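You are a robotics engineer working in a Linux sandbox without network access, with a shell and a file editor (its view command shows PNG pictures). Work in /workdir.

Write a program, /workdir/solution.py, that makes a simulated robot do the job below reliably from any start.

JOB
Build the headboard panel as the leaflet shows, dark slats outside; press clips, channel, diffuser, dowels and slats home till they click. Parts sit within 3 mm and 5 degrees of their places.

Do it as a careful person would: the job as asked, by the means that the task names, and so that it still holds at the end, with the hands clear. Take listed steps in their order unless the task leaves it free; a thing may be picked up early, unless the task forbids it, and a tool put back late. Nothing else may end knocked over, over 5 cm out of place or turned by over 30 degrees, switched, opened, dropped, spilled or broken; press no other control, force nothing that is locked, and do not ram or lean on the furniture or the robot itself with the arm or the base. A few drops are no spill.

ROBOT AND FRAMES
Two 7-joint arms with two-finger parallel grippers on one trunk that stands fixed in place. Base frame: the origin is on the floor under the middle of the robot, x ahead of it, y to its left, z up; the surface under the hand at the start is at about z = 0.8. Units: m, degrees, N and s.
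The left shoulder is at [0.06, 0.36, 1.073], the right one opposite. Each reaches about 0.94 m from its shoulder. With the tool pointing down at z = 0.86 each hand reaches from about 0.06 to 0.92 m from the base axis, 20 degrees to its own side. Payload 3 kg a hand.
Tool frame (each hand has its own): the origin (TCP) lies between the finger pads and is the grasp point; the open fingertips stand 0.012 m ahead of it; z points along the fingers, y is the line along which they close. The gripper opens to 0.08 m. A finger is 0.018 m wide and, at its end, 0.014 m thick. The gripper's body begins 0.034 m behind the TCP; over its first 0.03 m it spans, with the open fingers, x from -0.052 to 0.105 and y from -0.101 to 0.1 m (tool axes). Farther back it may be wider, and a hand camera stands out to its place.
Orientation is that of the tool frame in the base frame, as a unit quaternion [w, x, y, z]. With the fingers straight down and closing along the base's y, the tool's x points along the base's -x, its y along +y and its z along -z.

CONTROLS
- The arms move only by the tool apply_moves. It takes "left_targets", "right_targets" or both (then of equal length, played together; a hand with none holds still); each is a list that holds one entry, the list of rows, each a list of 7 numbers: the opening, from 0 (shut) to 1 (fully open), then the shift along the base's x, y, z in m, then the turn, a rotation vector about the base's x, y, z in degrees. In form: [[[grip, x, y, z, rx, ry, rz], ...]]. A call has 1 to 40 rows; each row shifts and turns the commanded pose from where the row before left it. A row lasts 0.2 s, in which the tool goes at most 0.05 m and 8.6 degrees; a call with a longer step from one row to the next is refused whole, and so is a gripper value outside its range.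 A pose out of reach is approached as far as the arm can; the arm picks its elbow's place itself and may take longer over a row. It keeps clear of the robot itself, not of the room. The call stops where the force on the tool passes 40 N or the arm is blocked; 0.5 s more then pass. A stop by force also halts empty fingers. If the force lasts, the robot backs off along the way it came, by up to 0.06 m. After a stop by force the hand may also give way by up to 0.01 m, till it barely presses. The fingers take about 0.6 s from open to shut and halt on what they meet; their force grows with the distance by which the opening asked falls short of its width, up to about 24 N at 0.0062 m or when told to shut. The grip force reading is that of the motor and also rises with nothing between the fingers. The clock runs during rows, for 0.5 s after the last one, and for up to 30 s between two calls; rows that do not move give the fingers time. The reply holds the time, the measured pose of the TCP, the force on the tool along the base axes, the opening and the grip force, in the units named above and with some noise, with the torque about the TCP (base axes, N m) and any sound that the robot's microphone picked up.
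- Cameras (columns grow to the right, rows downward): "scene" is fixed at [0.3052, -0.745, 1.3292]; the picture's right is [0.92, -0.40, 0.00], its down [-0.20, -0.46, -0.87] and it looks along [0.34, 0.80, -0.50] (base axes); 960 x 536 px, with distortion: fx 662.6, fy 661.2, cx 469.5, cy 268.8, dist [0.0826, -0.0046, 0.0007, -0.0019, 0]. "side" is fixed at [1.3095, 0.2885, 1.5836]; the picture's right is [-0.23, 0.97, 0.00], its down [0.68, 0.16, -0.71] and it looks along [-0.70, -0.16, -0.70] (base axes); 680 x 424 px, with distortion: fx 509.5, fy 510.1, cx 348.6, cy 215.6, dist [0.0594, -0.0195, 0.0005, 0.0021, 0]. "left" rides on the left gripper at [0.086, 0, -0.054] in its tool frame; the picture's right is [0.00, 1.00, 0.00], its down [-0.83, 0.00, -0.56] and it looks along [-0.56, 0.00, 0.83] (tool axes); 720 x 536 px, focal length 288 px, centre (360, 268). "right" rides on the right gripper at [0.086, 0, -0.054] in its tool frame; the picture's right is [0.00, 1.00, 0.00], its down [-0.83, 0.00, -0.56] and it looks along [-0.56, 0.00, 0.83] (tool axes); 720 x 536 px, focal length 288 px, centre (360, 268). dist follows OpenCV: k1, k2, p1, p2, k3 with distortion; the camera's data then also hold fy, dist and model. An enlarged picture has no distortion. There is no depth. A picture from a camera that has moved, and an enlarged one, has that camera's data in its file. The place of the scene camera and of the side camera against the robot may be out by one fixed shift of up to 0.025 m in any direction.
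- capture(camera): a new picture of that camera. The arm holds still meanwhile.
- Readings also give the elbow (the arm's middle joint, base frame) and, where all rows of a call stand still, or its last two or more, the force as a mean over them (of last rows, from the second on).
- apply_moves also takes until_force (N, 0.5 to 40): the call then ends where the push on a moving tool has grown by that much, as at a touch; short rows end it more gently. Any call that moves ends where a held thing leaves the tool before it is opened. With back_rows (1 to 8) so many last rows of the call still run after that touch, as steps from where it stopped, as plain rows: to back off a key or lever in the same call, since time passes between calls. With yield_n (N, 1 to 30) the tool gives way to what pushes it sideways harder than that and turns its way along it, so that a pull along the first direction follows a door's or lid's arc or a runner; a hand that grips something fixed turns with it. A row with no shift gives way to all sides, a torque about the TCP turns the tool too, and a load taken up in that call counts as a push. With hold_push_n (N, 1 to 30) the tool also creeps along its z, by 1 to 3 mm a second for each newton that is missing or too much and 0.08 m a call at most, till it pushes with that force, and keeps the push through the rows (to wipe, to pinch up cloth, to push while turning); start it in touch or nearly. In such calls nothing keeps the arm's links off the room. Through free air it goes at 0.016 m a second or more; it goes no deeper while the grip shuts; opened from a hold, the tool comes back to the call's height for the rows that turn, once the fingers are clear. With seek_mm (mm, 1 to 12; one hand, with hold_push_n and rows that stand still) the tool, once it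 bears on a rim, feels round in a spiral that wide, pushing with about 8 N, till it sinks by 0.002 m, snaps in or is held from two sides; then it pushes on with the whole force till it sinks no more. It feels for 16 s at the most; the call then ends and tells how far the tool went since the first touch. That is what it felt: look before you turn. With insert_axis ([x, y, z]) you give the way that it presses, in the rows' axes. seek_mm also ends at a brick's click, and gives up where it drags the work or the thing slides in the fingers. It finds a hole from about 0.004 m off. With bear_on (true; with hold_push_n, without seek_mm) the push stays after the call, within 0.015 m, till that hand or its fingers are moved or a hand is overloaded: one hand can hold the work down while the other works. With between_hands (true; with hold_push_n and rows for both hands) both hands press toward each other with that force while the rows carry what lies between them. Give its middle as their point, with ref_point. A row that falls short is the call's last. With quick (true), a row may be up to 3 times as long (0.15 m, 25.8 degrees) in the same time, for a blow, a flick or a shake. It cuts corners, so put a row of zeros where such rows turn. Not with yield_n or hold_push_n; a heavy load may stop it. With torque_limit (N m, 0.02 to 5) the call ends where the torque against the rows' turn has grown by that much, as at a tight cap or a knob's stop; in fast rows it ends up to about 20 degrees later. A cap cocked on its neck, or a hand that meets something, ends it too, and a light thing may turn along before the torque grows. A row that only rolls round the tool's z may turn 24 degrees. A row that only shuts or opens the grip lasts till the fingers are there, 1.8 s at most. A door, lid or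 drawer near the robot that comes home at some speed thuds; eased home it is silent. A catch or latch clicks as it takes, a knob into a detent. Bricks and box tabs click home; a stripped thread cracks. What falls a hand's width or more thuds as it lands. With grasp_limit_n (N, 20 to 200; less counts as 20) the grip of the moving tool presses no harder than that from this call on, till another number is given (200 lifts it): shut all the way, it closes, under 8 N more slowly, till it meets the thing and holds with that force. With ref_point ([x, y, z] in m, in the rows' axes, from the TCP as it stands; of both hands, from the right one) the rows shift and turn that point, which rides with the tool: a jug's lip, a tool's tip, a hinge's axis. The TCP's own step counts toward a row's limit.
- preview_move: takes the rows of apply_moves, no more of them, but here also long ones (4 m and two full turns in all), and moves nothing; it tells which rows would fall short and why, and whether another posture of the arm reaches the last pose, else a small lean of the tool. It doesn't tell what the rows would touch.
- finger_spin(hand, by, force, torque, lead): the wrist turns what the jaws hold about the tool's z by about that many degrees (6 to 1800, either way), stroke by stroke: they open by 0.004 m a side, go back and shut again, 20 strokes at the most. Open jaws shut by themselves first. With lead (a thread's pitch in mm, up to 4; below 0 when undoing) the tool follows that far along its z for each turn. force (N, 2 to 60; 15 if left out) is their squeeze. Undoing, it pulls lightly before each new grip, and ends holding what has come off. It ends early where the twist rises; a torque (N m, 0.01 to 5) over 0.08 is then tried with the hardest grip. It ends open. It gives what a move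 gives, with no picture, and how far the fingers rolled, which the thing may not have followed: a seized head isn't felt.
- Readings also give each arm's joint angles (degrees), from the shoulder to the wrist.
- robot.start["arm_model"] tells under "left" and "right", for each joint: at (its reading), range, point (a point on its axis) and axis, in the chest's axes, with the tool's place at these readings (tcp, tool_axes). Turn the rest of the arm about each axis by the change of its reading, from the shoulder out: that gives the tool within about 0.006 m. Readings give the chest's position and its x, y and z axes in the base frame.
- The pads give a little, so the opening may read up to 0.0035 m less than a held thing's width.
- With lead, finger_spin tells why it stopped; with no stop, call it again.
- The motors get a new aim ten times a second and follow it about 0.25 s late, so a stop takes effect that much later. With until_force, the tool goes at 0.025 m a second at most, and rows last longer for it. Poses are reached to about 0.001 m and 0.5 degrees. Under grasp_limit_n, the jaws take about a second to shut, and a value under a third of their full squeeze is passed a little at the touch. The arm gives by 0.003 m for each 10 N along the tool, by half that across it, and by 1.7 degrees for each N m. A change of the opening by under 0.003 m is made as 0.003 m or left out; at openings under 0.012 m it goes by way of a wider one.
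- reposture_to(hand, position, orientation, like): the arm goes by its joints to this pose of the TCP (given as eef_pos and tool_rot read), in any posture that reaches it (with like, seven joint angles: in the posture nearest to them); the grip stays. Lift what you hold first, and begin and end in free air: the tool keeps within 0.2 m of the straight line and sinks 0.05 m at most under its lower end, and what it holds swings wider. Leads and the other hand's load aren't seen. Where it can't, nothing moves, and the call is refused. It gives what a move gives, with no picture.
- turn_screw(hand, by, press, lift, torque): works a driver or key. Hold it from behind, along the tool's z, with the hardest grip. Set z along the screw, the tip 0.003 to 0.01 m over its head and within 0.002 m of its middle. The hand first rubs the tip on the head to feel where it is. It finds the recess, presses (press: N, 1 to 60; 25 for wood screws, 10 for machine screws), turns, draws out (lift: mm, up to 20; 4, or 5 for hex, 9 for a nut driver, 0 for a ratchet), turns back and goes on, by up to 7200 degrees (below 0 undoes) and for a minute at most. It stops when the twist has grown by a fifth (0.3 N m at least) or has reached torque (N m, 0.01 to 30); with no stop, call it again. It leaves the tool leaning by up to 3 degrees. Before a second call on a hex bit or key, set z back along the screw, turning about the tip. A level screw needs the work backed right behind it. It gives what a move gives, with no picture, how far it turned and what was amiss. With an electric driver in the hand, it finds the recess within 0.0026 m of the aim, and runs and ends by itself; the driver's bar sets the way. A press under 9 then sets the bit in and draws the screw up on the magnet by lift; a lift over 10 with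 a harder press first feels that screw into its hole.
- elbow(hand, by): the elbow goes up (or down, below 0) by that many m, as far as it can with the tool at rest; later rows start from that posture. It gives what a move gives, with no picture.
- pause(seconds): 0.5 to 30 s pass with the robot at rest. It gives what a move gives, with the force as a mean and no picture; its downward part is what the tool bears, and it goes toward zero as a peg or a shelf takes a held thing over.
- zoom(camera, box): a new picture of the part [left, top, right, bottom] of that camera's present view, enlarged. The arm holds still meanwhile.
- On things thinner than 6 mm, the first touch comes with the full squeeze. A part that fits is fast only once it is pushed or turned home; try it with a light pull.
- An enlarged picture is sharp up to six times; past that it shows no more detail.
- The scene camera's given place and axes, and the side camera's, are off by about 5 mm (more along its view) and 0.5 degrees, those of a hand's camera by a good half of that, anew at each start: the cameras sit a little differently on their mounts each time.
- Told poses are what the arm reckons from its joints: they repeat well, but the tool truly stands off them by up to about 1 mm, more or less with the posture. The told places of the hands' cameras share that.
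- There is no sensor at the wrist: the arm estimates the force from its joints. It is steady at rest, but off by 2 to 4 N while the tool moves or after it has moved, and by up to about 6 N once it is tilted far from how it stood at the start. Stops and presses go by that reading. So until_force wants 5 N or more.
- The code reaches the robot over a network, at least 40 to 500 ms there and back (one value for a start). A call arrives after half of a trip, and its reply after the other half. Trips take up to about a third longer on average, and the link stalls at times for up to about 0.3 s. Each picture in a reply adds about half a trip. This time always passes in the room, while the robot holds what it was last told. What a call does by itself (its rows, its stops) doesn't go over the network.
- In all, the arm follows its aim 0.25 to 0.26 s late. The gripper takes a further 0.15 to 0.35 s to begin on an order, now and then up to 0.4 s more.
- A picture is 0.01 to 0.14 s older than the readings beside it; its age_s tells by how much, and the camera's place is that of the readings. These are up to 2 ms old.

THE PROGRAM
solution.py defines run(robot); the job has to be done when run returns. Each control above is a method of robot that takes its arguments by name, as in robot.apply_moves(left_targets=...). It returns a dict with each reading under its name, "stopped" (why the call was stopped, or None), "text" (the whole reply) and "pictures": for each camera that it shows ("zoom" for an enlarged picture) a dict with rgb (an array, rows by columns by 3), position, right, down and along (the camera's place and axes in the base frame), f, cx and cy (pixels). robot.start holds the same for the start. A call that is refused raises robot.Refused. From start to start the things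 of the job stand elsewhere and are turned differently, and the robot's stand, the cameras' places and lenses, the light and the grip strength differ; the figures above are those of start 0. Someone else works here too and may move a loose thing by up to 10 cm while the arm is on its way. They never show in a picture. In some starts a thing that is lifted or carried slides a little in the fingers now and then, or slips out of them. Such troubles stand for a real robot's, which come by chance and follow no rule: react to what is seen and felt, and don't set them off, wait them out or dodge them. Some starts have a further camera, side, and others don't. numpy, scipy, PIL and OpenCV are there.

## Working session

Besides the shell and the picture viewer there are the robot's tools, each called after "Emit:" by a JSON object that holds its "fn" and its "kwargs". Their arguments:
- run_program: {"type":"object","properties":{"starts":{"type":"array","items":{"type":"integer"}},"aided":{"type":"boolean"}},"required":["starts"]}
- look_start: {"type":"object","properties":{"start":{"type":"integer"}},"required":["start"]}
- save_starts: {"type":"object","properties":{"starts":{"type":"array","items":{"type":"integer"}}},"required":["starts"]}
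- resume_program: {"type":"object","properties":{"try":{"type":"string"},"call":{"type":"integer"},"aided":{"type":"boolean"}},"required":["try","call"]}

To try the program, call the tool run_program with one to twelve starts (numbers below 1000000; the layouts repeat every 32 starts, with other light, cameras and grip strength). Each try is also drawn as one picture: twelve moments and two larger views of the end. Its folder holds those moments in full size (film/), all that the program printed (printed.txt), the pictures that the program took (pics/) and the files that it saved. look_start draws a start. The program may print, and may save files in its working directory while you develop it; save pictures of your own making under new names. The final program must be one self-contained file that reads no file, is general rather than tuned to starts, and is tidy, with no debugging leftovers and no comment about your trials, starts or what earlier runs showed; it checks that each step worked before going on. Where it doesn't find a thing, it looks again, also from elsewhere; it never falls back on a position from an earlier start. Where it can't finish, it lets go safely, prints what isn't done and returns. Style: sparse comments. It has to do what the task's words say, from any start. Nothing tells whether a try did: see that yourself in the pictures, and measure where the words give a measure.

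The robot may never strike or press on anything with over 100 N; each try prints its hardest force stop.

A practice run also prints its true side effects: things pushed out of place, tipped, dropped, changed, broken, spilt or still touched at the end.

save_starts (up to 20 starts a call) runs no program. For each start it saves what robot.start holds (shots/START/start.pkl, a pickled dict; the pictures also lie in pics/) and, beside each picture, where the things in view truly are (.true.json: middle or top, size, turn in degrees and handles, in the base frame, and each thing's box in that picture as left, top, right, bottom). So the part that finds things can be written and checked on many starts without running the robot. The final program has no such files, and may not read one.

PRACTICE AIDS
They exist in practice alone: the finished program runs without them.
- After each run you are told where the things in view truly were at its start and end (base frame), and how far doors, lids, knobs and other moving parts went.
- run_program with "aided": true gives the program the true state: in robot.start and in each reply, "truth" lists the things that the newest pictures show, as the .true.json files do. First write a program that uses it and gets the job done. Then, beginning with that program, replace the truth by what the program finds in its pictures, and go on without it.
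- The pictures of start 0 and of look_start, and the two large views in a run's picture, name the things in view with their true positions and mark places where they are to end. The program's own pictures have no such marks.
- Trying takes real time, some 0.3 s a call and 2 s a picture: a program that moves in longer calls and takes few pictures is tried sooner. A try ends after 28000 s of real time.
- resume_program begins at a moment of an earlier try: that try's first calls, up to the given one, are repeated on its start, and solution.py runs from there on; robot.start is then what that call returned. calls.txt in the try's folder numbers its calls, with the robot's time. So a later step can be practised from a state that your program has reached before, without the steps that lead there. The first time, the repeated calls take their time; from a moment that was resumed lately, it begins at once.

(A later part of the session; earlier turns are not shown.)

```bash
cd /workdir && cat src/h_job.py
```

```text
class Job:
    def __init__(self, robot):
        self.robot = robot
        self.hands = [Hand(robot, "right"), Hand(robot, "left")]
        self.loose, self.placed, self.letdowns = [], [], []
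        self.wanted = {RACK: 1, **{shape: len(homes) for shape, homes in STEPS}}
        self.board, self.clicked = Pose([0.6, 0, 0.827]), False

    def partner(self, hand):
        return self.hands[hand is self.hands[0]]

    def built(self, board):
        return [Thing(t.shape, board @ t.pose) for t in FIXTURES + self.placed]

    def obstacles(self, hand, without=None):
        return (self.built(hand.board) + [Thing(t.shape, hand.board @ t.pose) for t in KEEP_OUT]
                + [t for t in self.loose if t is not without])

    def over(self, hand, pose, height=0.0):
        """The tool's pose drawn back along the fingers to a level where it can move about."""
        rise = max(self.board.p[2] + SAFE + height - pose.p[2], 0)
        return pose.moved(pose.R[:, 2] * rise / pose.R[2, 2])

    def park(self, hand):
        rest = downward([0.45, self.board.p[1] + hand.side * 0.48, 1.06])
        if hand.pose.R[2, 2] > -0.75:
            hand.repose(downward(hand.aim.p + [0, hand.side * 0.08, 0.02]))
        if not hand.is_at(rest, 5):
            hand.go(self.over(hand, hand.aim), rest)
        if max(abs(hand.joints[2]), abs(hand.joints[4])) > 30:
            hand.repose(rest)

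    def prepare(self):
        for hand in self.hands:
            self.park(hand)
        for hand in self.hands:
            for attempt in range(3):
                try:
                    calibrate(hand)
                    break
                except Trouble:
                    if attempt == 2:
                        raise
            self.board = hand.board
            self.park(hand)
        self.survey()

    def survey(self, wide=False):
        """Looks over the whole bench with both hands and lists what lies loose."""
        stations = ((-.085, .02), (.06, .02), (.06, .22), (-.085, .22), (-.085, .42), (.06, .42))
        if wide:
            stations = ((-.12, .1), (.0, .1), (.12, .1), (.12, .32), (.0, .32), (-.12, .32), (-.12, .54), (.0, .54), (.12, .54))
        views = []
        for hand in self.hands:
            self.park(self.partner(hand))
            hand.set_opening(0.08)
            own = []
            for x, y in stations:
                hand.go(self.over(hand, hand.aim), hand.within_reach(downward(hand.board @ vec(x, hand.side * y, 0.2))))
                own.append(hand.look())
            hand.neutral = mat_tone(own, hand.board)
            for view in own:
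                view.neutral = hand.neutral
            views += own
            self.park(hand)
        self.loose = find_loose(views, self.board, self.built(self.board), self.wanted)
        log("survey", [(t.shape.name, *np.round(self.board.inv() @ t.pose.p / MM).astype(int).tolist(), round(float(t.worth), 2)) for t in self.loose])  # DEV

    def reachable_homes(self, hand, thing, held, homes):
        """Homes that the part can go to straight from this grip, by way of the other hand for a lying dowel."""
        if thing.shape.rod and abs(held.R[2, 0]) < 0.7:
            hand, held = self.partner(hand), DOWEL_ALONG
        return [home for home, _ in ways_home(hand, thing.shape, held, homes, self.built(hand.board))]

    def options(self, hand, thing, homes):
        """The best grips on a thing: one for fitting it at once, one for moving it."""
        best = {}
        for grip in sorted(free_grips(thing, self.obstacles(hand, thing)), key=lambda g: -g.liking):
            if not hand.reaches(grip.tool, 0.712):
                continue
            score = grip.liking - 60 * max(hand.stretch(grip.tool) - 0.68, 0) - abs(wrap(hand.yaw_for(grip.tool))) / 200
            score -= 3 * sum(h is hand and np.linalg.norm(t.p - grip.tool.p) < 0.015 and t.R[:, 0] @ grip.tool.R[:, 0] > 0.9
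                             for h, t in self.letdowns)
            score -= 3 * max(-hand.side * (grip.tool.p[1] - self.board.p[1]) / 0.3, 0) ** 2
            if score > best.get(False, (-99,))[0]:
                best[False] = (score, grip)
            if grip.ready and score > best.get(True, (-99,))[0]:
                if self.reachable_homes(hand, thing, squared(thing.shape, grip.tool.inv() @ thing.pose), homes):
                    best[True] = (score, grip)
        return [(score + 5 * direct, hand, thing, grip, direct) for direct, (score, grip) in best.items()]

    def choose(self, things, homes, hands=None):
        """The best of all ways to go on, or None."""
        plans = [plan for thing in things for hand in hands or self.hands for plan in self.options(hand, thing, homes)]
        scarce = [hand for hand in self.hands if things and things[0].shape.rod and len(homes) > len(
            {id(home) for home, _ in ways_home(hand, DOWEL, DOWEL_ALONG, homes, [])})]
        bonus = lambda hand, thing, direct: 4 * (direct and hand in scarce and hand.side < 0) + 10 * (thing.worth > 0.7)
        return max(plans, key=lambda plan: plan[0] + bonus(plan[1], plan[2], plan[4]), default=None)

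    def inspect(self, hand, thing, grip):
        """Takes two close pictures and fits the thing and its neighbours to them."""
        shape = thing.shape
        upright = self.over(hand, downward(grip.tool.p, hand.yaw_for(grip.tool)))
        aside = upright.R[:, 1] * np.sign(upright.R[:, 1] @ (hand.shoulder - upright.p))
        first = upright.moved(0.045 * aside - 0.03 * upright.R[:, 0] + UP * (0.09 if shape.size[0] > 0.1 else 0.035))
        self.park(self.partner(hand))
        if hand.width < 0.05:
            hand.set_opening(0.07)
        views = []
        for station in (first, upright):
            hand.go(self.over(hand, hand.aim), hand.within_reach(station))
            views.append(hand.look(thing.pose @ shape.corners, 0.022))
        others = near([t for t in self.built(hand.board) + self.loose if t is not thing], thing.pose, shape.size[0] / 2 + 0.03)
        before = thing.pose  # DEV
        thing.pose, thing.worth = refine_close(shape, thing.pose, views, others)
        log("inspect", hand.name, shape.name, show(self.board.inv() @ thing.pose), "moved %.1f worth %.2f last %.2f" % (np.linalg.norm(before.p - thing.pose.p) / MM, thing.worth, merit(shape, thing.pose, views[1:], others, 0.6 * MM)))  # DEV
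        if merit(shape, thing.pose, views[1:], others, 0.6 * MM) < 0.55:
            self.letdowns.append((hand, grip.tool))
            raise Trouble("the %s is not where it was" % shape.name)
        for other in self.loose:
            if other is not thing and other.distance(grip.tool.p) < 0.035:
                slack = (1.5, 1.5, 1.5, 0.01, 4, 4) if other.shape.rod else (1, 1.5, 1.5, 3, 0.5, 0.5)
                other.pose = fit_pose(other.shape, other.pose, views, (2, 1), slack, [thing])[0]

    def pick(self, hand, thing, grip):
        """Grips and lifts the thing; returns its pose in the hand."""
        tool, shape = grip.tool, thing.shape
        self.letdowns.append((hand, tool))
        hand.grip = grip.opening / 0.08
        hand.go(self.over(hand, tool))
        if grip.margin < 3 * MM:
            entry = tool.moved(-tool.R[:, 2] * (0.02 if shape.size[0] > 0.1 else 0.014))
            if hand.feel(entry):
                hand.settle(entry, 0.35)
        if hand.stopped or not hand.feel(tool) and not hand.is_at(tool, 2):
            raise Trouble("something is in the way of the fingers at the " + shape.name)
        hand.settle(tool, 0.7)
        hand.set_opening(0)
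        log("picked", hand.name, shape.name, "width %.1f of %.1f" % (hand.width / MM, grip.width / MM), "off", (hand.pose.p - tool.p) / MM)  # DEV
        if not -4 * MM < hand.width - grip.width < 2.5 * MM:
            hand.set_opening(grip.opening)
            raise Trouble("the grip on the %s is not right" % shape.name)
        held = squared(shape, hand.pose.inv() @ thing.pose)
        self.loose.remove(thing)
        hand.load = Thing(shape, held)
        if not hand.feel(hand.aim.moved((-tool.R[:, 2] if stands(thing) else UP) * 0.016), 4 * MM, 12):
            hand.set_opening(grip.opening)
            raise Trouble("the %s does not come along" % shape.name)
        self.carry(hand, Pose(self.over(hand, hand.aim).p * UP + hand.aim.p * [1, 1, 0], hand.aim.R), step=0.025)
        self.letdowns.pop()

    def carry(self, hand, *goals, step=0.04):
        hand.go(*goals, step=step)
        if not hand.holds:
            raise Trouble("the %s has slipped out" % hand.load.shape.name)

    def check_load(self, hand, view=None):
        """Measures how the part sits in the fingers."""
        load = hand.load
        view = view or hand.look(hand.pose @ load.pose @ load.shape.corners, 0.012)
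        before = load.pose  # DEV
        load.pose, load.worth = refine_held(load.shape, load.pose, view)
        log("held", hand.name, load.shape.name, before.p / MM, "->", load.pose.p / MM, "turn", rotvec(load.pose.R @ before.R.T), "worth %.2f" % load.worth)  # DEV
        if load.worth < 0.5:
            raise Trouble("the %s is not seen well in the hand" % load.shape.name)

    def resting_place(self, hand, homes):
        """A tool pose that sets the load on a free, flat spot from where it can be fitted."""
        shape, held = hand.load.shape, hand.load.pose
        tilt = np.clip(levelling_tilt(shape, held), -20, 33)
        obstacles = self.obstacles(hand)
        hull = lattice(*(np.linspace(-s / 2, s / 2, int(s / 0.005) + 2) for s in shape.size))
        spots = []
        for x, y, yaw in lattice(steps(0.12, 0.015), steps(0.42, 0.015), (0, 90, -90, 180)):
            R = hand.board.R @ downward(UP, yaw, tilt).R
            extent = abs(hand.board.R.T @ R @ held.R) @ shape.size / 2
            edge = vec(abs(x), abs(y)) + extent[:2]
            on_board = (edge < vec(0.118, 0.126) - (0.015 if shape.size[0] < 0.1 else -0.002)).all()
            if on_board and homes or (edge < (0.135, 0.41)).all() and abs(y) - extent[1] > 0.15:
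                part = Pose(hand.board @ vec(x, y, extent[2] + (0 if on_board else MAT)), R @ held.R)
                tool = part @ held.inv()
                if hand.reaches(tool):
                    spots.append((np.linalg.norm(tool.p - hand.pose.p) + abs(yaw) / 3000, part, tool))
        fallback = None
        for _, part, tool in sorted(spots, key=lambda spot: spot[0]):
            lying = Thing(shape, part if shape is not CLIP else Pose(part.p, rz(tool.yaw)))
            takers = [h for h in self.hands if h.stretch(Pose(lying.pose.p + 0.01 * UP, DOWN)) < 0.685
                      and (not homes or self.reachable_homes(h, lying, nominal_hold(lying), homes))]
            if fallback and not takers or np.linalg.norm((hand.board @ RINGS - part.p)[:, :2], axis=1).min() < 0.02:
                continue
            points = np.r_[part @ hull + 3 * MM * UP, (tool @ fingers(hand.width + 0.012)).reshape(-1, 3)]
            if leeway(points, obstacles) > 3 * MM and room(tool @ GRIPPER_BODY, obstacles) > 3 * MM:
                fallback = fallback or (tool, lying)
                if any(plan[4] for h in takers for plan in self.options(h, lying, homes)) or not homes:
                    return tool, lying
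        if fallback is None:
            raise Trouble("there is no room to put the %s down" % shape.name)
        return fallback

    def set_down(self, hand, homes):
        tool, thing = self.resting_place(hand, homes)
        log("set down", hand.name, thing.shape.name, show(self.board.inv() @ thing.pose), "tilt %.0f" % tilt_of(tool))  # DEV
        self.carry(hand, self.over(hand, hand.aim), tool.moved(UP * (self.over(hand, tool).p[2] - tool.p[2])))
        hand.feel(tool.moved(UP * 6 * MM), 4 * MM)
        hand.feel(tool.moved(-UP * 1.5 * MM), 1.5 * MM, 5)
        self.let_go(hand, 0.012)
        self.loose.append(thing)

    def let_go(self, hand, extra):
        hand.set_opening(hand.width + extra)
        hand.load = None
        hand.go(self.over(hand, hand.aim), step=0.02)

    def hand_over(self, giver):
        """Passes a dowel that lies across one hand's fingers on, so that it points along the other's."""
        taker, side = self.partner(giver), giver.side
        meeting = vec(self.board.p[0], self.board.p[1] / 2, self.board.p[2] + 0.085)
        offer = downward(meeting, -90 * side, -45)
        offer = offer.moved(-offer.R @ giver.load.pose.p)
        approach = offer.moved(vec(0, side * 0.03, 0.04))
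        self.carry(giver, downward(approach.p))
        giver.repose(approach, leaning=True)
        self.carry(giver, offer)
        self.check_load(giver)
        if not can_pass(giver.load.pose):
            giver.repose(downward(approach.p))
            return False
        dowel = taker.board @ giver.board.inv() @ giver.pose @ giver.load.pose
        R = downward(meeting, 90 * side, -45).R
        back = Pose(dowel.p - R[:, 2] * 0.095, R)
        taker.grip = 0.3
        taker.go(downward(back.p - [0, side * 0.05, 0]))
        taker.repose(back, leaning=True)
        taker.go(Pose(dowel.p - R[:, 2] * 0.038, R), step=0.02)
        view = taker.look(dowel @ DOWEL.corners, 0.015)
        seen, quality = fit_pose(DOWEL, dowel, [view], (2, 1, 0.5), (1, 1, 1, 0.01, 1, 1), [Thing(FINGERTIPS, giver.pose @ Pose(UP * MM))])
        log("offer", (seen.p - dowel.p) @ R / MM, "q %.2f" % quality)  # DEV
        if quality < 0.5:
            raise Trouble("the dowel is not seen in the other hand")
        goal = Pose(seen.p - R[:, 2] * (TIP + max(3 * MM, 13.5 * MM + giver.load.pose.p[0])), R)
        if not taker.feel(goal) and not taker.is_at(goal, 2):
            raise Trouble("the hands are in each other's way")
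        taker.settle(goal, 0.4)
        taker.set_opening(0)
        if not taker.holds:
            raise Trouble("the dowel was not taken over")
        taker.load, giver.load = Thing(DOWEL, squared(DOWEL, taker.pose.inv() @ seen)), None
        giver.set_opening(0.024)
        giver.go(giver.aim.moved(-giver.aim.R[:, 2] * 0.06), step=0.03)
        self.park(giver)
        self.carry(taker, taker.aim.moved(UP * 0.03))
        taker.repose(downward(taker.aim.p))
        return True

    def track_board(self, hand, view):
        """Follows the board, which has some play in its jig."""
        others = self.built(hand.board)[len(FIXTURES):]
        if hand.load:
            others.append(Thing(hand.load.shape, view.tool @ hand.load.pose))
        guess = scan(RING_EDGES, [hand.board], MM * lattice(steps(3, 0.75), steps(3, 0.75), (0,)), [view], 0.4 * MM, others)[0]
        board, quality = fit_pose(RING_EDGES, guess, [view], (0.9, 0.6), (2, 2, 0.7, 0.1, 0.1, 0.5), others)
        log("board", hand.name, (board.p - hand.board.p) / MM, "yaw %.2f q %.2f" % (board.yaw, quality))  # DEV
        if quality > 0.5:
            hand.board = Pose(board.p, rz(board.yaw))
        return quality > 0.5

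    def beside(self, hand, tool, height):
        """A pose near this one from which the camera sees past the fingers and their load."""
        aside = tool.R[:, 1] * np.sign(tool.R[:, 1] @ (self.board.p - tool.p + 0.05 * (hand.shoulder - tool.p)))
        return hand.within_reach(tool.moved(0.04 * aside + UP * (self.board.p[2] + SAFE + height - tool.p[2])))

    def install(self, hand, homes):
        """Puts the load into one of the homes and returns that home, or None if it has to be gripped anew."""
        load, fitting = hand.load, FITTINGS[hand.load.shape]
        home = None
        for attempt in range(4):
            ways = self.ways(hand, [home] if home else homes)
            if not ways:
                return None
            home, part = ways[0]
            self.carry(hand, self.over(hand, hand.aim), self.beside(hand, hand.board @ part @ load.pose.inv(), 0.005 * attempt))
            view = hand.look()
            self.check_load(hand, view if load.shape.size[0] > 0.1 else None)
            if not self.track_board(hand, view) and attempt < 2 or not self.ways(hand, [home]):
                continue
            goal = hand.board @ part @ load.pose.inv()
            if self.insert(hand, goal, fitting):
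                return home
            if not hand.feel(Pose(hand.aim.p * [1, 1, 0] + UP * (goal.p[2] + (fitting.free + 6) * MM), hand.aim.R), force=9):
                self.let_go(hand, 0.006)
                return home
        return None

    def ways(self, hand, homes):
        load = hand.load
        ways = ways_home(hand, load.shape, load.pose, homes, self.built(hand.board))
        shared = [home for home, _ in ways_home(self.partner(hand), load.shape, load.pose, homes, [])]
        return sorted(ways, key=lambda way: way[0] in shared) if load.shape.rod else ways

    def insert(self, hand, goal, fitting):
        """Lowers the load into place, presses it home and lets go; tells whether it went in."""
        shape = hand.load.shape
        height = lambda: (hand.pose.p[2] - goal.p[2]) / MM
        inward = unit((hand.shoulder - goal.p) * [1, 1, 0]) * MM
        hover = goal.moved(UP * (fitting.free + 3) * MM + 0.2 * inward)
        self.carry(hand, Pose(hover.p * [1, 1, 0] + UP * hand.aim.p[2], hover.R))
        if hand.feel(hover):
            hand.settle(hover)
        rel = lambda tag: log("  ", tag, (hand.pose.p - goal.p) / MM, "F", hand.force, "w %.1f" % (hand.width / MM), "snaps", hand.snaps, (hand.stopped or "")[:60])  # DEV
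        rel("hover")  # DEV
        snaps = hand.snaps
        hand.feel(hand.aim.moved(-UP * (height() + 1.5) * MM), 2 * MM, 6)
        rel("touch")  # DEV
        if hand.holds and fitting.entered < height() < fitting.free + 3:
            tip = hand.pose.R @ hand.load.pose.p
            hand.push(7, TWIST if shape.rod else CIRCLE, ref_point=tip.tolist())
            rel("dither")  # DEV
        if hand.holds and fitting.entered < height() < fitting.free + 3:
            hand.push(10, seek_mm=3)
            rel("seek")  # DEV
        if not hand.holds:
            raise Trouble("the %s has slipped out" % shape.name)
        if height() > fitting.entered:
            return False
        last = 0
        for force in () if shape is BAR else (8,) if shape is RAIL else (14, 20, 26):
            if hand.snaps > snaps or height() < -2:
                break
            hand.push(force, np.r_[np.tile([*(inward * 0.06 * (force - last) / 3), 0, 0, 0], (3, 1)), np.zeros((4, 6))])
            last = force
            rel("push %d" % force)  # DEV
        self.clicked = hand.snaps > snaps
        self.let_go(hand, 0.006)
        return True

    def offset(self, hand, shape, home):
        """Looks at a part in its home; returns how far it is off (mm, in the board's axes), or None."""
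        place = hand.board @ home.p
        yaw = hand.yaw if abs(wrap(hand.yaw - home.yaw, 180)) < 20 or shape.size[0] < 0.1 else home.yaw
        hand.grip = max(hand.grip, 0.6)
        hand.go(self.over(hand, hand.aim), self.beside(hand, downward(place, yaw), 0.02))
        view = hand.look()
        self.placed.append(Thing(shape, home))
        self.track_board(hand, view)
        self.placed.pop()
        pose, worth = refine_placed(shape, hand.board @ home, view, self.built(hand.board))
        found = hand.board.inv() @ pose
        gaps = np.array([found @ end - home @ end for end in (vec(shape.size[0] / 2, 0, 0) * s for s in (-1, 1))]) / MM
        log("placed", shape.name, "gaps", gaps.ravel(), "worth %.2f" % worth, "clicked", self.clicked)  # DEV
        return abs(gaps).max(0) if worth > 0.45 else None

    def press(self, hand, shape, home, step):
        """Presses on the middle of the part with shut fingertips, ever harder till it clicks."""
        point = home.p * [1, 1, 0] + UP * (Thing(shape, home).top + TIP)
        tool = hand.board @ downward(point, -90 * hand.side if shape is RAIL else 0)
        hand.grip = 0.0
        hand.go(self.over(hand, hand.aim), self.over(hand, tool))
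        hand.feel(tool.moved(-UP * 2 * MM), force=6)
        row, snaps = [0, *(step * (0.15 * hand.inward - UP)), 0, 0, 0], hand.snaps
        for _ in range(int(9 * MM / step) + 1 if FITTINGS[shape].clicks else 1):
            free = hand.play([row] * 3 + hand.still(1))
            log("   top", (hand.pose.p - tool.p) / MM, hand.force, hand.snaps, (hand.stopped or "")[:70])  # DEV
            if not free or hand.snaps > snaps:
                break
        self.clicked |= hand.snaps > snaps
        hand.go(self.over(hand, tool), step=0.015)

    def secure(self, hand, shape, home):
        """Makes sure that the part is home, pressing it again if need be."""
        for step in (1.5 * MM, 3 * MM, 5 * MM, None):
            gaps = self.offset(hand, shape, home)
            if gaps is None or gaps[:2].max() > 2.8:
                break
            if gaps[2] < 2.2 and (self.clicked or not FITTINGS[shape].clicks or step is None):
                self.placed.append(Thing(shape, home))
                self.wanted[shape] -= 1
                return
            if step is not None and shape is not BAR:
                self.press(hand, shape, home, step)
        raise Trouble("the %s does not sit in its place" % shape.name)

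    def advance(self, shape, homes):
        """Fits one part, or at least brings one to a better place."""
        things = [t for t in self.loose if t.shape is shape]
        for thing, home in product(things, homes):
            if is_over(self.board.inv() @ thing.pose, home, shape):
                hand = min(self.hands, key=lambda h: h.stretch(downward(thing.pose.p)))
                self.park(self.partner(hand))
                self.loose.remove(thing)
                self.clicked = False
                self.secure(hand, shape, home)
                return homes.remove(home)
        plan = self.choose(things, homes)
        if plan is None:
            raise Trouble("no %s is found that can be gripped" % shape.name)
        _, hand, thing, grip, _ = plan
        self.inspect(hand, thing, grip)
        plan = self.choose([thing], homes, [hand])
        if plan is None:
            return
        _, _, _, grip, direct = plan
        log("plan", hand.name, shape.name, "direct" if direct else "move", "score %.1f margin %.1f opening %.1f" % (plan[0], grip.margin / MM, grip.opening / MM), show(self.board.inv() @ grip.tool @ Pose([0, 0, 0], DOWN)))  # DEV
        self.pick(hand, thing, grip)
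        if direct and shape.rod and not stands(thing):
            direct = self.hand_over(hand)
            hand = self.partner(hand) if direct else hand
        home = self.install(hand, homes) if direct else None
        if home is None:
            return self.set_down(hand, homes)
        self.secure(hand, shape, home)
        homes.remove(home)

    def recover(self, homes):
        """Empties both hands and draws them back."""
        for hand in sorted(self.hands, key=lambda h: h.holds):
            for _ in range(3):
                try:
                    hand.wait()
                    hand.aim = hand.pose
                    if hand.pose.R[2, 2] > -0.75:
                        hand.go(hand.aim.moved(-hand.aim.R[:, 2] * 0.05), step=0.02)
                        hand.repose(downward(hand.aim.p + [0, hand.side * 0.05, 0]))
                    if hand.holds and hand.load:
                        self.set_down(hand, homes)
                    hand.load = None
                    hand.go(self.over(hand, hand.aim), step=0.015)
                    self.park(hand)
                    break
                except (Trouble, self.robot.Refused) as trouble:
                    log("recover:", trouble)  # DEV
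                    continue

    def complete(self, shape, homes):
        setbacks = 0
        for _ in range(8 + 5 * len(homes)):
            try:
                self.advance(shape, homes)
            except (Trouble, self.robot.Refused) as trouble:
                log("TROUBLE", trouble)  # DEV
                give_up()  # DEV
                setbacks += 1
                self.recover(homes)
                if setbacks > 6 + len(homes):
                    raise Trouble(str(trouble))
                self.survey(wide=setbacks > 1 and not any(t.shape is shape for t in self.loose))
            if not homes:
                return
        raise Trouble("the %s cannot be brought home" % shape.name)


def nominal_hold(thing):
    if stands(thing):
        return DOWEL_ALONG
    if thing.shape.rod:
        return Pose(vec(-12 * MM, 0, TIP - 3.5 * MM))
    fitting = FITTINGS[thing.shape]
    return Pose(vec(-fitting.offset * MM, 0, thing.shape.size[2] / 2 + TIP - fitting.bites[0] * MM), DOWN)


def can_pass(held):
    return -17 * MM < held.p[0] < -8.5 * MM and 3 * MM < held.p[2] < 12 * MM and abs(held.R[2, 0]) < 0.12


def is_over(pose, home, shape):
    """Whether the part has entered this home."""
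    gap = (pose.p - home.p) / MM
    return (np.linalg.norm(gap[:2]) < 2.5 and gap[2] < FITTINGS[shape].entered and abs(pose.R[:, 0] @ home.R[:, 0]) > 0.995
            and (shape.rod or pose.R[2, 2] > 0.9))


FINGERTIPS = Shape("fingertips", (18, 38, 23))
TWIST = np.outer((8, 8, -8, -8, -8, -8, 8, 8, 0), (0, 0, 0, 0, 0, 1))
CIRCLE = np.pad(np.diff(np.r_[[[0, 0, 0]], circle(8)[0], [[1, 0, 0], [0, 0, 0]]], axis=0) * 0.9 * MM, ((0, 0), (0, 3)))


def run(robot):
    robot = Spy(robot)  # DEV
    job = Job(robot)
    try:
        if not restore(job):  # DEV
          job.prepare()  # DEV2
        for shape, homes in STEPS:
            homes = [h for h in homes if not any(np.allclose(t.pose.p, h.p) for t in job.placed)]  # DEV
            if homes:  # DEV
              job.complete(shape, list(homes))  # DEV2
        for hand in job.hands:
            job.park(hand)
        print("The panel is assembled.")
    except (Trouble, robot.Refused) as trouble:
        job.recover([])
        missing = ", ".join("%d x %s" % (job.wanted[shape], shape.name) for shape, _ in STEPS if job.wanted[shape])
        print("Stopped, because %s. Not fitted: %s." % (trouble, missing))
```

```bash
cd /workdir && cat src/b_fit.py src/c_hand.py
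```

```text
def blocked(points, eye, middles, halves):
    """Whether the line of sight from each point to the eye passes through one of the boxes."""
    if not len(middles):
        return np.zeros(len(points), bool)
    d = (eye - points)[:, None]
    d = np.where(abs(d) < 1e-9, 1e-9, d)
    a, b = (middles - halves - points[:, None]) / d, (middles + halves - points[:, None]) / d
    enter, leave = np.minimum(a, b).max(-1), np.maximum(a, b).min(-1)
    return ((enter < leave) & (leave > 0) & (enter < 1)).any(1)


def behind_fingers(view, points, margin=0.3 * MM):
    w = view.opening / 2 / MM
    boxes = MM * np.array([box for s in (-1, 1) for box in (
        (0, s * (w + 7), 2, 9, 6.6, 8), (0, s * (w + 12), -10, 9.5, 6, 4), (0, s * (w + 18), -26, 11, 10, 12))]
                          + [(0, 0, -70, 30, 101, 36)])
    local = view.tool.inv()
    return blocked(local @ points, local @ view.camera.p, boxes[:, :3], boxes[:, 3:] + margin)


class Shape:
    """Edge model in mm, x along the part: boxes with rounded edges, holes along z, or a rod."""

    def __init__(self, name, size, boxes=None, bevel=0.3, holes=(), rod=False, tone=(0, 0, 0), spread=(.3, .13, .04)):
        self.name, self.size, self.rod = name, MM * vec(*size), rod
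        self.tone, self.spread = np.float32(tone), np.float32(spread)
        boxes = np.reshape([(0, 0, 0, *size, bevel)] if boxes is None else boxes, (-1, 7)) * MM
        self.middles, self.halves, self.bevels = boxes[:, :3], boxes[:, 3:6] / 2, boxes[:, 6]
        self.holes = np.reshape(holes, (-1, 5)) * MM
        self.corners = np.array([[x, y, z] for x in (-.5, .5) for y in (-.5, .5) for z in (-.5, .5)]) * self.size
        rows = []
        for middle, half, radius in zip(self.middles, self.halves, self.bevels):
            for along, a, b in (np.roll(np.eye(3), -k, 0) for k in range(3)):
                reach = half @ along - radius
                count = int(np.clip(np.sqrt(abs(reach) / MM) * 3, 0, 30))
                for t in (np.arange(count) + 0.5) / count * 2 - 1:
                    for u, v in ((a, b), (a, -b), (-a, b), (-a, -b)):
                        core = middle + along * t * reach + (u + v) * (half - radius)
                        rows.append([*core, *along, *u, *v, radius])
        self.rows = np.reshape(rows, (-1, 13))

    def edges(self, eye):
        """Points and directions of the edges seen from the eye, in the part's frame."""
        if self.rod:
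            return self.rod_edges(eye)
        core, along, u, v, radius = np.split(self.rows, [3, 6, 9, 12], 1)
        fu, fv = ((eye - core) * u).sum(1, keepdims=True), ((eye - core) * v).sum(1, keepdims=True)
        crease = (fu > 0) & (fv > 0)
        normal = unit(np.where(crease, u + v, abs(fv) * u + abs(fu) * v))
        keep = (((fu > 0) | (fv > 0)) & ~(crease & (radius > 1.5 * MM)))[:, 0]
        points, along = (core + radius * normal)[keep], along[keep]
        outside = points + 0.3 * MM * normal[keep]
        for x, y, radius, low, high in self.holes:
            ring, tangent = circle(20)
            ring = vec(x, y, high if eye[2] > 0 else low) + radius * ring
            points, along = np.r_[points, ring], np.r_[along, tangent]
            outside = np.r_[outside, ring + 0.3 * MM * np.sign(eye[2]) * UP]
        seen = ~blocked(outside, eye, self.middles, self.halves - 0.3 * self.bevels[:, None])
        return points[seen], along[seen]

    def rod_edges(self, eye):
        half, radius, chamfer = self.size[0] / 2, self.size[1] / 2, self.bevels[0]
        across = vec(0, eye[1], eye[2])
        cosine = min(radius / np.linalg.norm(across), 1.0)
        toward = unit(across)
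        aside = np.cross([1, 0, 0], toward) * np.sqrt(1 - cosine ** 2)
        xs = np.linspace(-1, 1, 12)[:, None] * vec(half - 2 * chamfer, 0, 0)
        points = [xs + radius * (cosine * toward + s * aside) for s in (-1, 1)]
        along = [np.tile(vec(1, 0, 0), (24, 1))]
        ring, tangent = (np.roll(a, 1, 1) for a in circle(24))
        for s in (-1, 1):
            for x, r, flat in ((half, radius - chamfer, True), (half - chamfer, radius, False)):
                rim = vec(s * x, 0, 0) + r * ring
                sight = unit(eye - rim)
                end, side = s * sight[:, 0], (sight * ring).sum(1)
                seen = (end + side > 0) & (end < 0) if flat else (end + side > 0) != (side > 0)
                seen |= flat & (end > 0)
                points.append(rim[seen])
                along.append(tangent[seen])
        return np.concatenate(points), np.concatenate(along)


def circle(count):
    a = np.linspace(0, 2 * np.pi, count, endpoint=False)
    return np.stack([np.cos(a), np.sin(a), 0 * a], -1), np.stack([-np.sin(a), np.cos(a), 0 * a], -1)


def seek_edges(view, points, along, reach):
    """For each model point the nearest strong edge across it: its pixel, normal and weight."""
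    uv, depth = view.project(points)
    tangent = unit(view.project(points + 0.1 * MM * along)[0] - uv)
    normal = tangent[:, ::-1] * [1, -1]
    scale = view.f / depth
    span = np.maximum(reach * scale, 2.5)
    steps = np.linspace(-1, 1, 21)
    sigma = max(np.median(span) / 8, 0.8)
    line = uv[:, None] + normal[:, None] * (span[:, None] * steps)[..., None]
    image = view.smooth(2 ** (round(2 * np.log2(sigma)) / 2))
    colour = sum(sample(image, line + tangent[:, None] * k * 1.5 * sigma) for k in (-1, 0, 1)) / 3 + 4
    colour = colour ** 1.5 / (3 * colour.mean(1, keepdims=True))
    slope = np.linalg.norm(np.gradient(colour, axis=1), axis=-1) * (10 * sigma / span)[:, None]
    peak = (slope[:, 1:-1] >= slope[:, :-2]) & (slope[:, 1:-1] >= slope[:, 2:])
    k = 1 + (peak * slope[:, 1:-1] * np.exp(-1.5 * steps[1:-1] ** 2)).argmax(1)
    a, b, c = (slope[np.arange(len(k)), k + d] for d in (-1, 0, 1))
    offset = (steps[k] + 0.1 * np.clip((a - c) / (2 * (a - 2 * b + c) - 1e-9), -0.5, 0.5)) * span
    weight = peak.any(1) * b ** 2 / (b ** 2 + 0.12 ** 2) * view.inside(line[:, 0]) * view.inside(line[:, -1])
    return uv + normal * offset[:, None], normal, weight


class Thing:
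    def __init__(self, shape, pose, worth=1.0):
        self.shape, self.pose, self.worth = shape, pose, worth

    @property
    def top(self):
        return (self.pose @ self.shape.corners)[:, 2].max()

    def distance(self, points):
        """Distance of the points from the thing's hull, below zero inside."""
        gaps = abs(self.pose.inv() @ points)
        if self.shape.rod:
            gaps = np.stack([gaps[..., 0], np.hypot(gaps[..., 1], gaps[..., 2])], -1)
        gaps = gaps - self.shape.size[:gaps.shape[-1]] / 2
        return np.linalg.norm(np.maximum(gaps, 0), axis=-1) + np.minimum(gaps.max(-1), 0)

    def hides(self, points, eye, margin=-0.5 * MM):
        local = self.pose.inv()
        return blocked(local @ points, local @ eye, self.shape.middles, self.shape.halves + margin)

    def covers(self, points, margin=0.0):
        """Whether the points lie over or under the thing."""
        outline = cv2.convexHull(np.float32(self.pose @ self.shape.corners)[:, :2].copy())[:, 0]
        inward = unit(np.roll(outline, -1, 0) - outline)[:, ::-1] * [-1, 1]
        return (points[..., :2] @ inward.T - (outline * inward).sum(1) > -margin).all(-1)


def in_sight(view, points, others=()):
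    seen = view.inside(view.project(points)[0], 4) & ~behind_fingers(view, points)
    for thing in others:
        seen &= ~thing.hides(points, view.camera.p)
    return seen


def visible_edges(shape, pose, view, others=()):
    points, along = shape.edges(pose.inv() @ view.camera.p)
    points, along = pose @ points, along @ pose.R.T
    seen = in_sight(view, points, others)
    return points[seen], along[seen]


def support(shape, pose, views, blur, shifts=np.zeros((1, 3)), others=()):
    """Share of the edges that the pictures show, for each shift; edges along and across count alike."""
    sums, counts = np.zeros((2, len(shifts))), np.zeros((2, 1))
    for view in views:
        points, along = visible_edges(shape, pose, view, others)
        if len(points) < 5:
            continue
        uv, depth = view.project(points)
        du, dv = (view.project(points + 0.1 * MM * along)[0] - uv).T
        layer = np.round(np.arctan2(du, -dv) / (np.pi / 8)).astype(int) % 8
        u, v = np.round(view.project(points + shifts[:, None])[0]).astype(int).T
        found = view.strokes(blur * view.f / np.median(depth))[layer[:, None], v.clip(0, HEIGHT - 1), u.clip(0, WIDTH - 1)]
        lengthwise = abs(along @ pose.R[:, 0]) > 0.999
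        sums += [found[lengthwise].sum(0), found[~lengthwise].sum(0)]
        counts += [[lengthwise.sum()], [(~lengthwise).sum()]]
    return (sums / (counts + 2)).mean(0)


def fit_pose(shape, pose, views, reaches=(3, 1.5, 0.8, 0.5), slack=(20, 20, 20, 20, 20, 20), others=()):
    """Refines a pose on the pictures' edges; slack (mm, degrees, own axes) ties it to where it began.

    Returns the pose and the share of the model's edges that were found.
    """
    prior = pose
    stiffness = np.diag(1 / vec(*slack) ** 2)
    quality = 0.0
    for reach in np.repeat(reaches, 2):
        J, gaps, weights = [], [], []
        for view in views:
            points, along = visible_edges(shape, pose, view, others)
            if len(points) < 5:
                continue
            target, normal, weight = seek_edges(view, points, along, reach * MM)
            uv, depth = view.project(points)
            slant = ((uv - view.centre) * normal).sum(1, keepdims=True) / view.f
            push = np.c_[normal, -slant] @ view.camera.R.T @ prior.R
            lever = (points - pose.p) @ prior.R / MM
            J.append(np.c_[push, np.radians(np.cross(lever, push))])
            gaps.append(((target - uv) * normal).sum(1) * depth / view.f / MM)
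            weights.append(weight)
        if not J:
            return pose, 0.0
        J, gaps, weights = map(np.concatenate, (J, gaps, weights))
        drift = np.r_[(pose.p - prior.p) @ prior.R / MM, rotvec(prior.R.T @ pose.R)]
        step = np.zeros(6)
        for _ in range(4):
            w = weights / (1 + ((gaps - J @ step) / (0.35 * reach)) ** 2) / (0.6 * reach) ** 2
            step = np.linalg.solve(J.T @ (w[:, None] * J) + stiffness, J.T @ (w * gaps) - stiffness @ drift)
        pose = Pose(pose.p + prior.R @ step[:3] * MM, turn(prior.R @ step[3:]) @ pose.R)
        quality = np.mean(weights * np.exp(-((gaps - J @ step) / max(0.4, reach / 2)) ** 2))
    return pose, quality


RAIL = Shape("rail", (250, 22, 22), holes=[(x, 0, 3.7, -11, 11) for x in (-78, 78)], tone=(-.17, .82, .02))
CLIP = Shape("clip", (15.8, 22.6, 15.8), [(0, 0, -6.05, 15.75, 18.9, 3.6, 0.15), (0, -10.38, 0, 15.75, 1.85, 15.7, 0.15),
                                          (0, 10.38, 0, 15.75, 1.85, 15.7, 0.15)], holes=[(0, 0, 3.5, -7.85, -4.25)],
             tone=(0, .07, -.02), spread=(.7, .12, .04))
CHANNEL = Shape("channel", (190, 18, 15), [(0, 0, -6.6, 190, 14.4, 1.8, 0.4), (0, -8.1, 0, 190, 1.8, 15, 0.5),
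                                           (0, 8.1, 0, 190, 1.8, 15, 0.5)], tone=(.1, 0, -.03), spread=(.6, .2, .04))
BAR = Shape("diode bar", (186, 12, 8), [(0, 0, 0, 186, 12.3, 8, 1)] + [(15 * k - 82.5, 0, 4.6, 5.2, 5.2, 0, 0) for k in range(12)],
            tone=(.55, 1.3, .38), spread=(.3, .5, .18))
DIFFUSER = Shape("diffuser", (190, 18, 13), [(0, 0, 1.3, 190, 18, 10.4, 3.2), (0, 0, -4, 188, 13.8, 5, 1.0)],
                 tone=(.73, .19, 0), spread=(.2, .07, .03))
DOWEL = Shape("dowel", (30, 10, 10), bevel=1.25, rod=True, tone=(.25, .76, .07), spread=(.4, .13, .04))
PALE = Shape("pale slat", (190, 30, 18), holes=[(x, 0, 5.7, -9, 9) for x in (-60, 60)], tone=(.35, .79, .10))
DARK = Shape("dark slat", (190, 30, 18), holes=[(x, 0, 5.7, -9, 9) for x in (-60, 60)], tone=(-.55, .55, -.07),
             spread=(.3, .16, .045))
RACK = Shape("rack", (265, 25.5, 10), holes=[(34 * k - 119, 0, 5.5, -5, 5) for k in range(8)], tone=(.38, .74, .07))


class Hand:
    """One arm; keeps track of its commanded pose and of its camera's mount."""
    snaps = 0

    def __init__(self, robot, name):
        self.robot, self.name = robot, name
        self.side = 1 if name == "left" else -1
        self.shoulder = vec(*robot.start["chest position"]) + robot.start["arm_model"][name]["point"][0]
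        self.mount = Pose(LENS, LENS_AXES)
        self.grip, self.neutral = 1.0, np.zeros(3)
        self.board = self.load = None
        self.read(robot.start)
        self.aim = self.pose

    def read(self, reply):
        w, x, y, z = reply[self.name + "_tool_rot"]
        self.pose = Pose(reply[self.name + "_eef_pos"], Rotation.from_quat([x, y, z, w]).as_matrix())
        self.width = reply[self.name + "_gripper_width"]
        self.force = vec(*reply[self.name + "_wrist_force"])
        self.joints = reply[self.name + "_joint angles"]
        self.stopped = reply["stopped"]
        Hand.snaps += "snap" in reply["text"].partition("heard")[2]

    def azimuth(self, p):
        return heading(p - self.shoulder)

    def roll_for(self, p, yaw):
        """Angle of the last joint with the fingers down at this place."""
        return self.side * (yaw - self.azimuth(p))

    @property
    def yaw(self):
        rough = self.azimuth(self.pose.p) + self.side * self.joints[6]
        return rough + wrap(heading(self.pose.R[:, 1]) - 90 - rough)

    def yaw_for(self, pose):
        """The pose's yaw, unwrapped into the last joint's range, or None."""
        for extra in (0, -360, 360):
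            yaw = wrap(heading(pose.R[:, 1]) - 90) + extra
            if -198 < self.roll_for(pose.p, yaw) < 108:
                return yaw
        return None

    def stretch(self, pose):
        """Distance from the shoulder to the wrist; the arm is straight at 0.719 m."""
        flange = pose.p - 0.207 * pose.R[:, 2] - self.shoulder
        along = flange @ pose.R[:, 2]
        return np.hypot(np.linalg.norm(flange - along * pose.R[:, 2]) - 0.088, along)

    def reaches(self, pose, limit=0.700):
        return self.stretch(pose) < limit and self.yaw_for(pose) is not None

    def rows_to(self, start, goal, step, yaw_change=0.0):
        swing = rotvec(goal.R @ (rz(yaw_change) @ start.R).T)
        count = int(max(1, np.ceil(np.linalg.norm(goal.p - start.p) / step),
                        np.ceil((abs(yaw_change) + np.linalg.norm(swing)) / 8)))
        rows, last = [], start.R
        for k in range(1, count + 1):
            R = rz(yaw_change * k / count) @ turn(rz(-yaw_change) @ swing * k / count) @ start.R
            rows.append([self.grip, *((goal.p - start.p) / count), *rotvec(R @ last.T)])
            last = R
        return rows

    def play(self, rows, **options):
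        for first in range(0, len(rows), 40):
            part = [[float(v) for v in row] for row in rows[first:first + 40]]
            self.read(self.robot.apply_moves(**{self.name + "_targets": [part]}, **options))
            if self.stopped:
                self.aim = self.pose
                return False
            for row in part:
                self.aim = Pose(self.aim.p + row[1:4], turn(row[4:]) @ self.aim.R)
        return True

    def go(self, *goals, step=0.045):
        """Moves along straight lines and comes to rest."""
        rows, start, yaw = [], self.aim, self.yaw
        for goal in goals:
            new_yaw = self.yaw_for(goal)
            change = 0.0 if new_yaw is None or abs(new_yaw - yaw) < 30 else new_yaw - yaw
            rows += self.rows_to(start, goal, step, change)
            start, yaw = goal, yaw if new_yaw is None else new_yaw
        if not self.play(rows + self.still(3)):
            raise Trouble("the %s arm was stopped: %s" % (self.name, self.stopped))
        if not self.is_at(goal, 2.5):
            self.aim = self.pose
            self.play(self.rows_to(self.aim, goal, 4 * MM) + self.still(2), until_force=8)
        if not self.is_at(goal, 4):
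            raise Trouble("the %s arm falls short" % self.name)

    def still(self, count):
        return [[self.grip] + [0] * 6] * count

    def is_at(self, goal, tolerance):
        """Whether the tool is within so many mm and degrees of the goal."""
        return max(np.linalg.norm(self.pose.p - goal.p) / MM, np.linalg.norm(rotvec(goal.R @ self.pose.R.T))) < tolerance

    def feel(self, goal, step=3 * MM, force=7):
        """Moves slowly and stops at a touch; tells whether the way was free."""
        return self.play(self.rows_to(self.aim, goal, step), until_force=force)

    def settle(self, goal, tolerance=0.25):
        """Nudges the arm till its reading is at the goal; the wrist moves in jerks, so a slight lean is left."""
        for _ in range(6):
            gap, twist = goal.p - self.pose.p, rotvec(goal.R @ self.pose.R.T)
            twist = twist * (abs(twist) > vec(0.8, 0.8, tolerance))
            if np.linalg.norm(gap * [1, 1, 0.3]) < tolerance * MM and not twist.any():
                break
            if not self.is_at(goal, 4) or not self.is_at(self.aim, 4):
                break
            if not self.play([[self.grip, *gap * 0.7, *twist * 0.6]], until_force=9):
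                break

    def push(self, force, moves=np.zeros((7, 6)), **options):
        """Presses down through the moves; tells whether something snapped in."""
        before = self.snaps
        if self.pose.R[2, 2] > -0.998:
            options["insert_axis"] = [0.0, 0.0, -1.0]
        self.play([[self.grip, *move] for move in moves], hold_push_n=force, **options)
        self.aim = self.pose
        return self.snaps > before

    def within_reach(self, pose):
        """The pose, drawn toward the shoulder if the arm is too short for it."""
        return pose.moved(unit((self.shoulder - pose.p) * [1, 1, 0]) * max(self.stretch(pose) - 0.70, 0))

    @property
    def inward(self):
        """The way against which the arm drifts when it presses down."""
        return unit((self.shoulder - self.pose.p) * [1, 1, 0])

    @property
    def holds(self):
        return self.grip == 0 and self.width > 3 * MM

    def repose(self, goal, leaning=False):
        """Goes to the pose by the joints, with the elbow up."""
        azimuth = -self.side * self.azimuth(goal.p)
        wrist = [65, 48, azimuth - 140] if leaning else [0, 50, self.roll_for(goal.p, self.yaw_for(goal))]
        x, y, z, w = Rotation.from_matrix(goal.R).as_quat()
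        self.read(self.robot.reposture_to(hand=self.name, position=goal.p.tolist(), orientation=[w, x, y, z],
                                          like=[float(v) for v in (azimuth, 15, 0, 120, *wrist)]))
        self.aim = goal if self.is_at(goal, 2) else self.pose

    def wait(self, seconds=0.5):
        self.read(self.robot.pause(seconds=seconds))

    def set_opening(self, width):
        self.grip = float(np.clip(width / 0.08, 0, 1))
        self.play(self.still(4))

    def look(self, points=None, margin=0.0):
        """A picture, enlarged round the given points."""
        box = None
        if points is not None:
            camera = self.pose @ self.mount
            q = (np.reshape(points, (-1, 3)) - camera.p) @ camera.R
            depth = np.maximum(q[:, 2:], 0.02)
            uv, pad = vec(WIDTH, HEIGHT) / 2 + 288.1 * q[:, :2] / depth, 288.1 * margin / depth
            low = np.clip((uv - pad).min(0), 0, [WIDTH, HEIGHT])
            high = np.clip((uv + pad).max(0), 0, [WIDTH, HEIGHT])
            share = max(((high - low) / [WIDTH, HEIGHT]).max(), 1 / 6)
            if share < 0.9:
                size = share * vec(WIDTH, HEIGHT)
                corner = np.clip((low + high - size) / 2, 0, vec(WIDTH, HEIGHT) - size)
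                box = [float(v) for v in (*corner, *(corner + size))]
        if box is None:
            picture = self.robot.capture(camera=self.name)["pictures"][self.name]
        else:
            picture = self.robot.zoom(camera=self.name, box=box)["pictures"]["zoom"]
        axes = np.array([picture["right"], picture["down"], picture["along"]]).T
        view = View(picture, Pose(self.pose.p, Rotation.from_matrix(axes @ LENS_AXES.T).as_matrix()), self)
        seen(self, view)  # DEV
        return view
```

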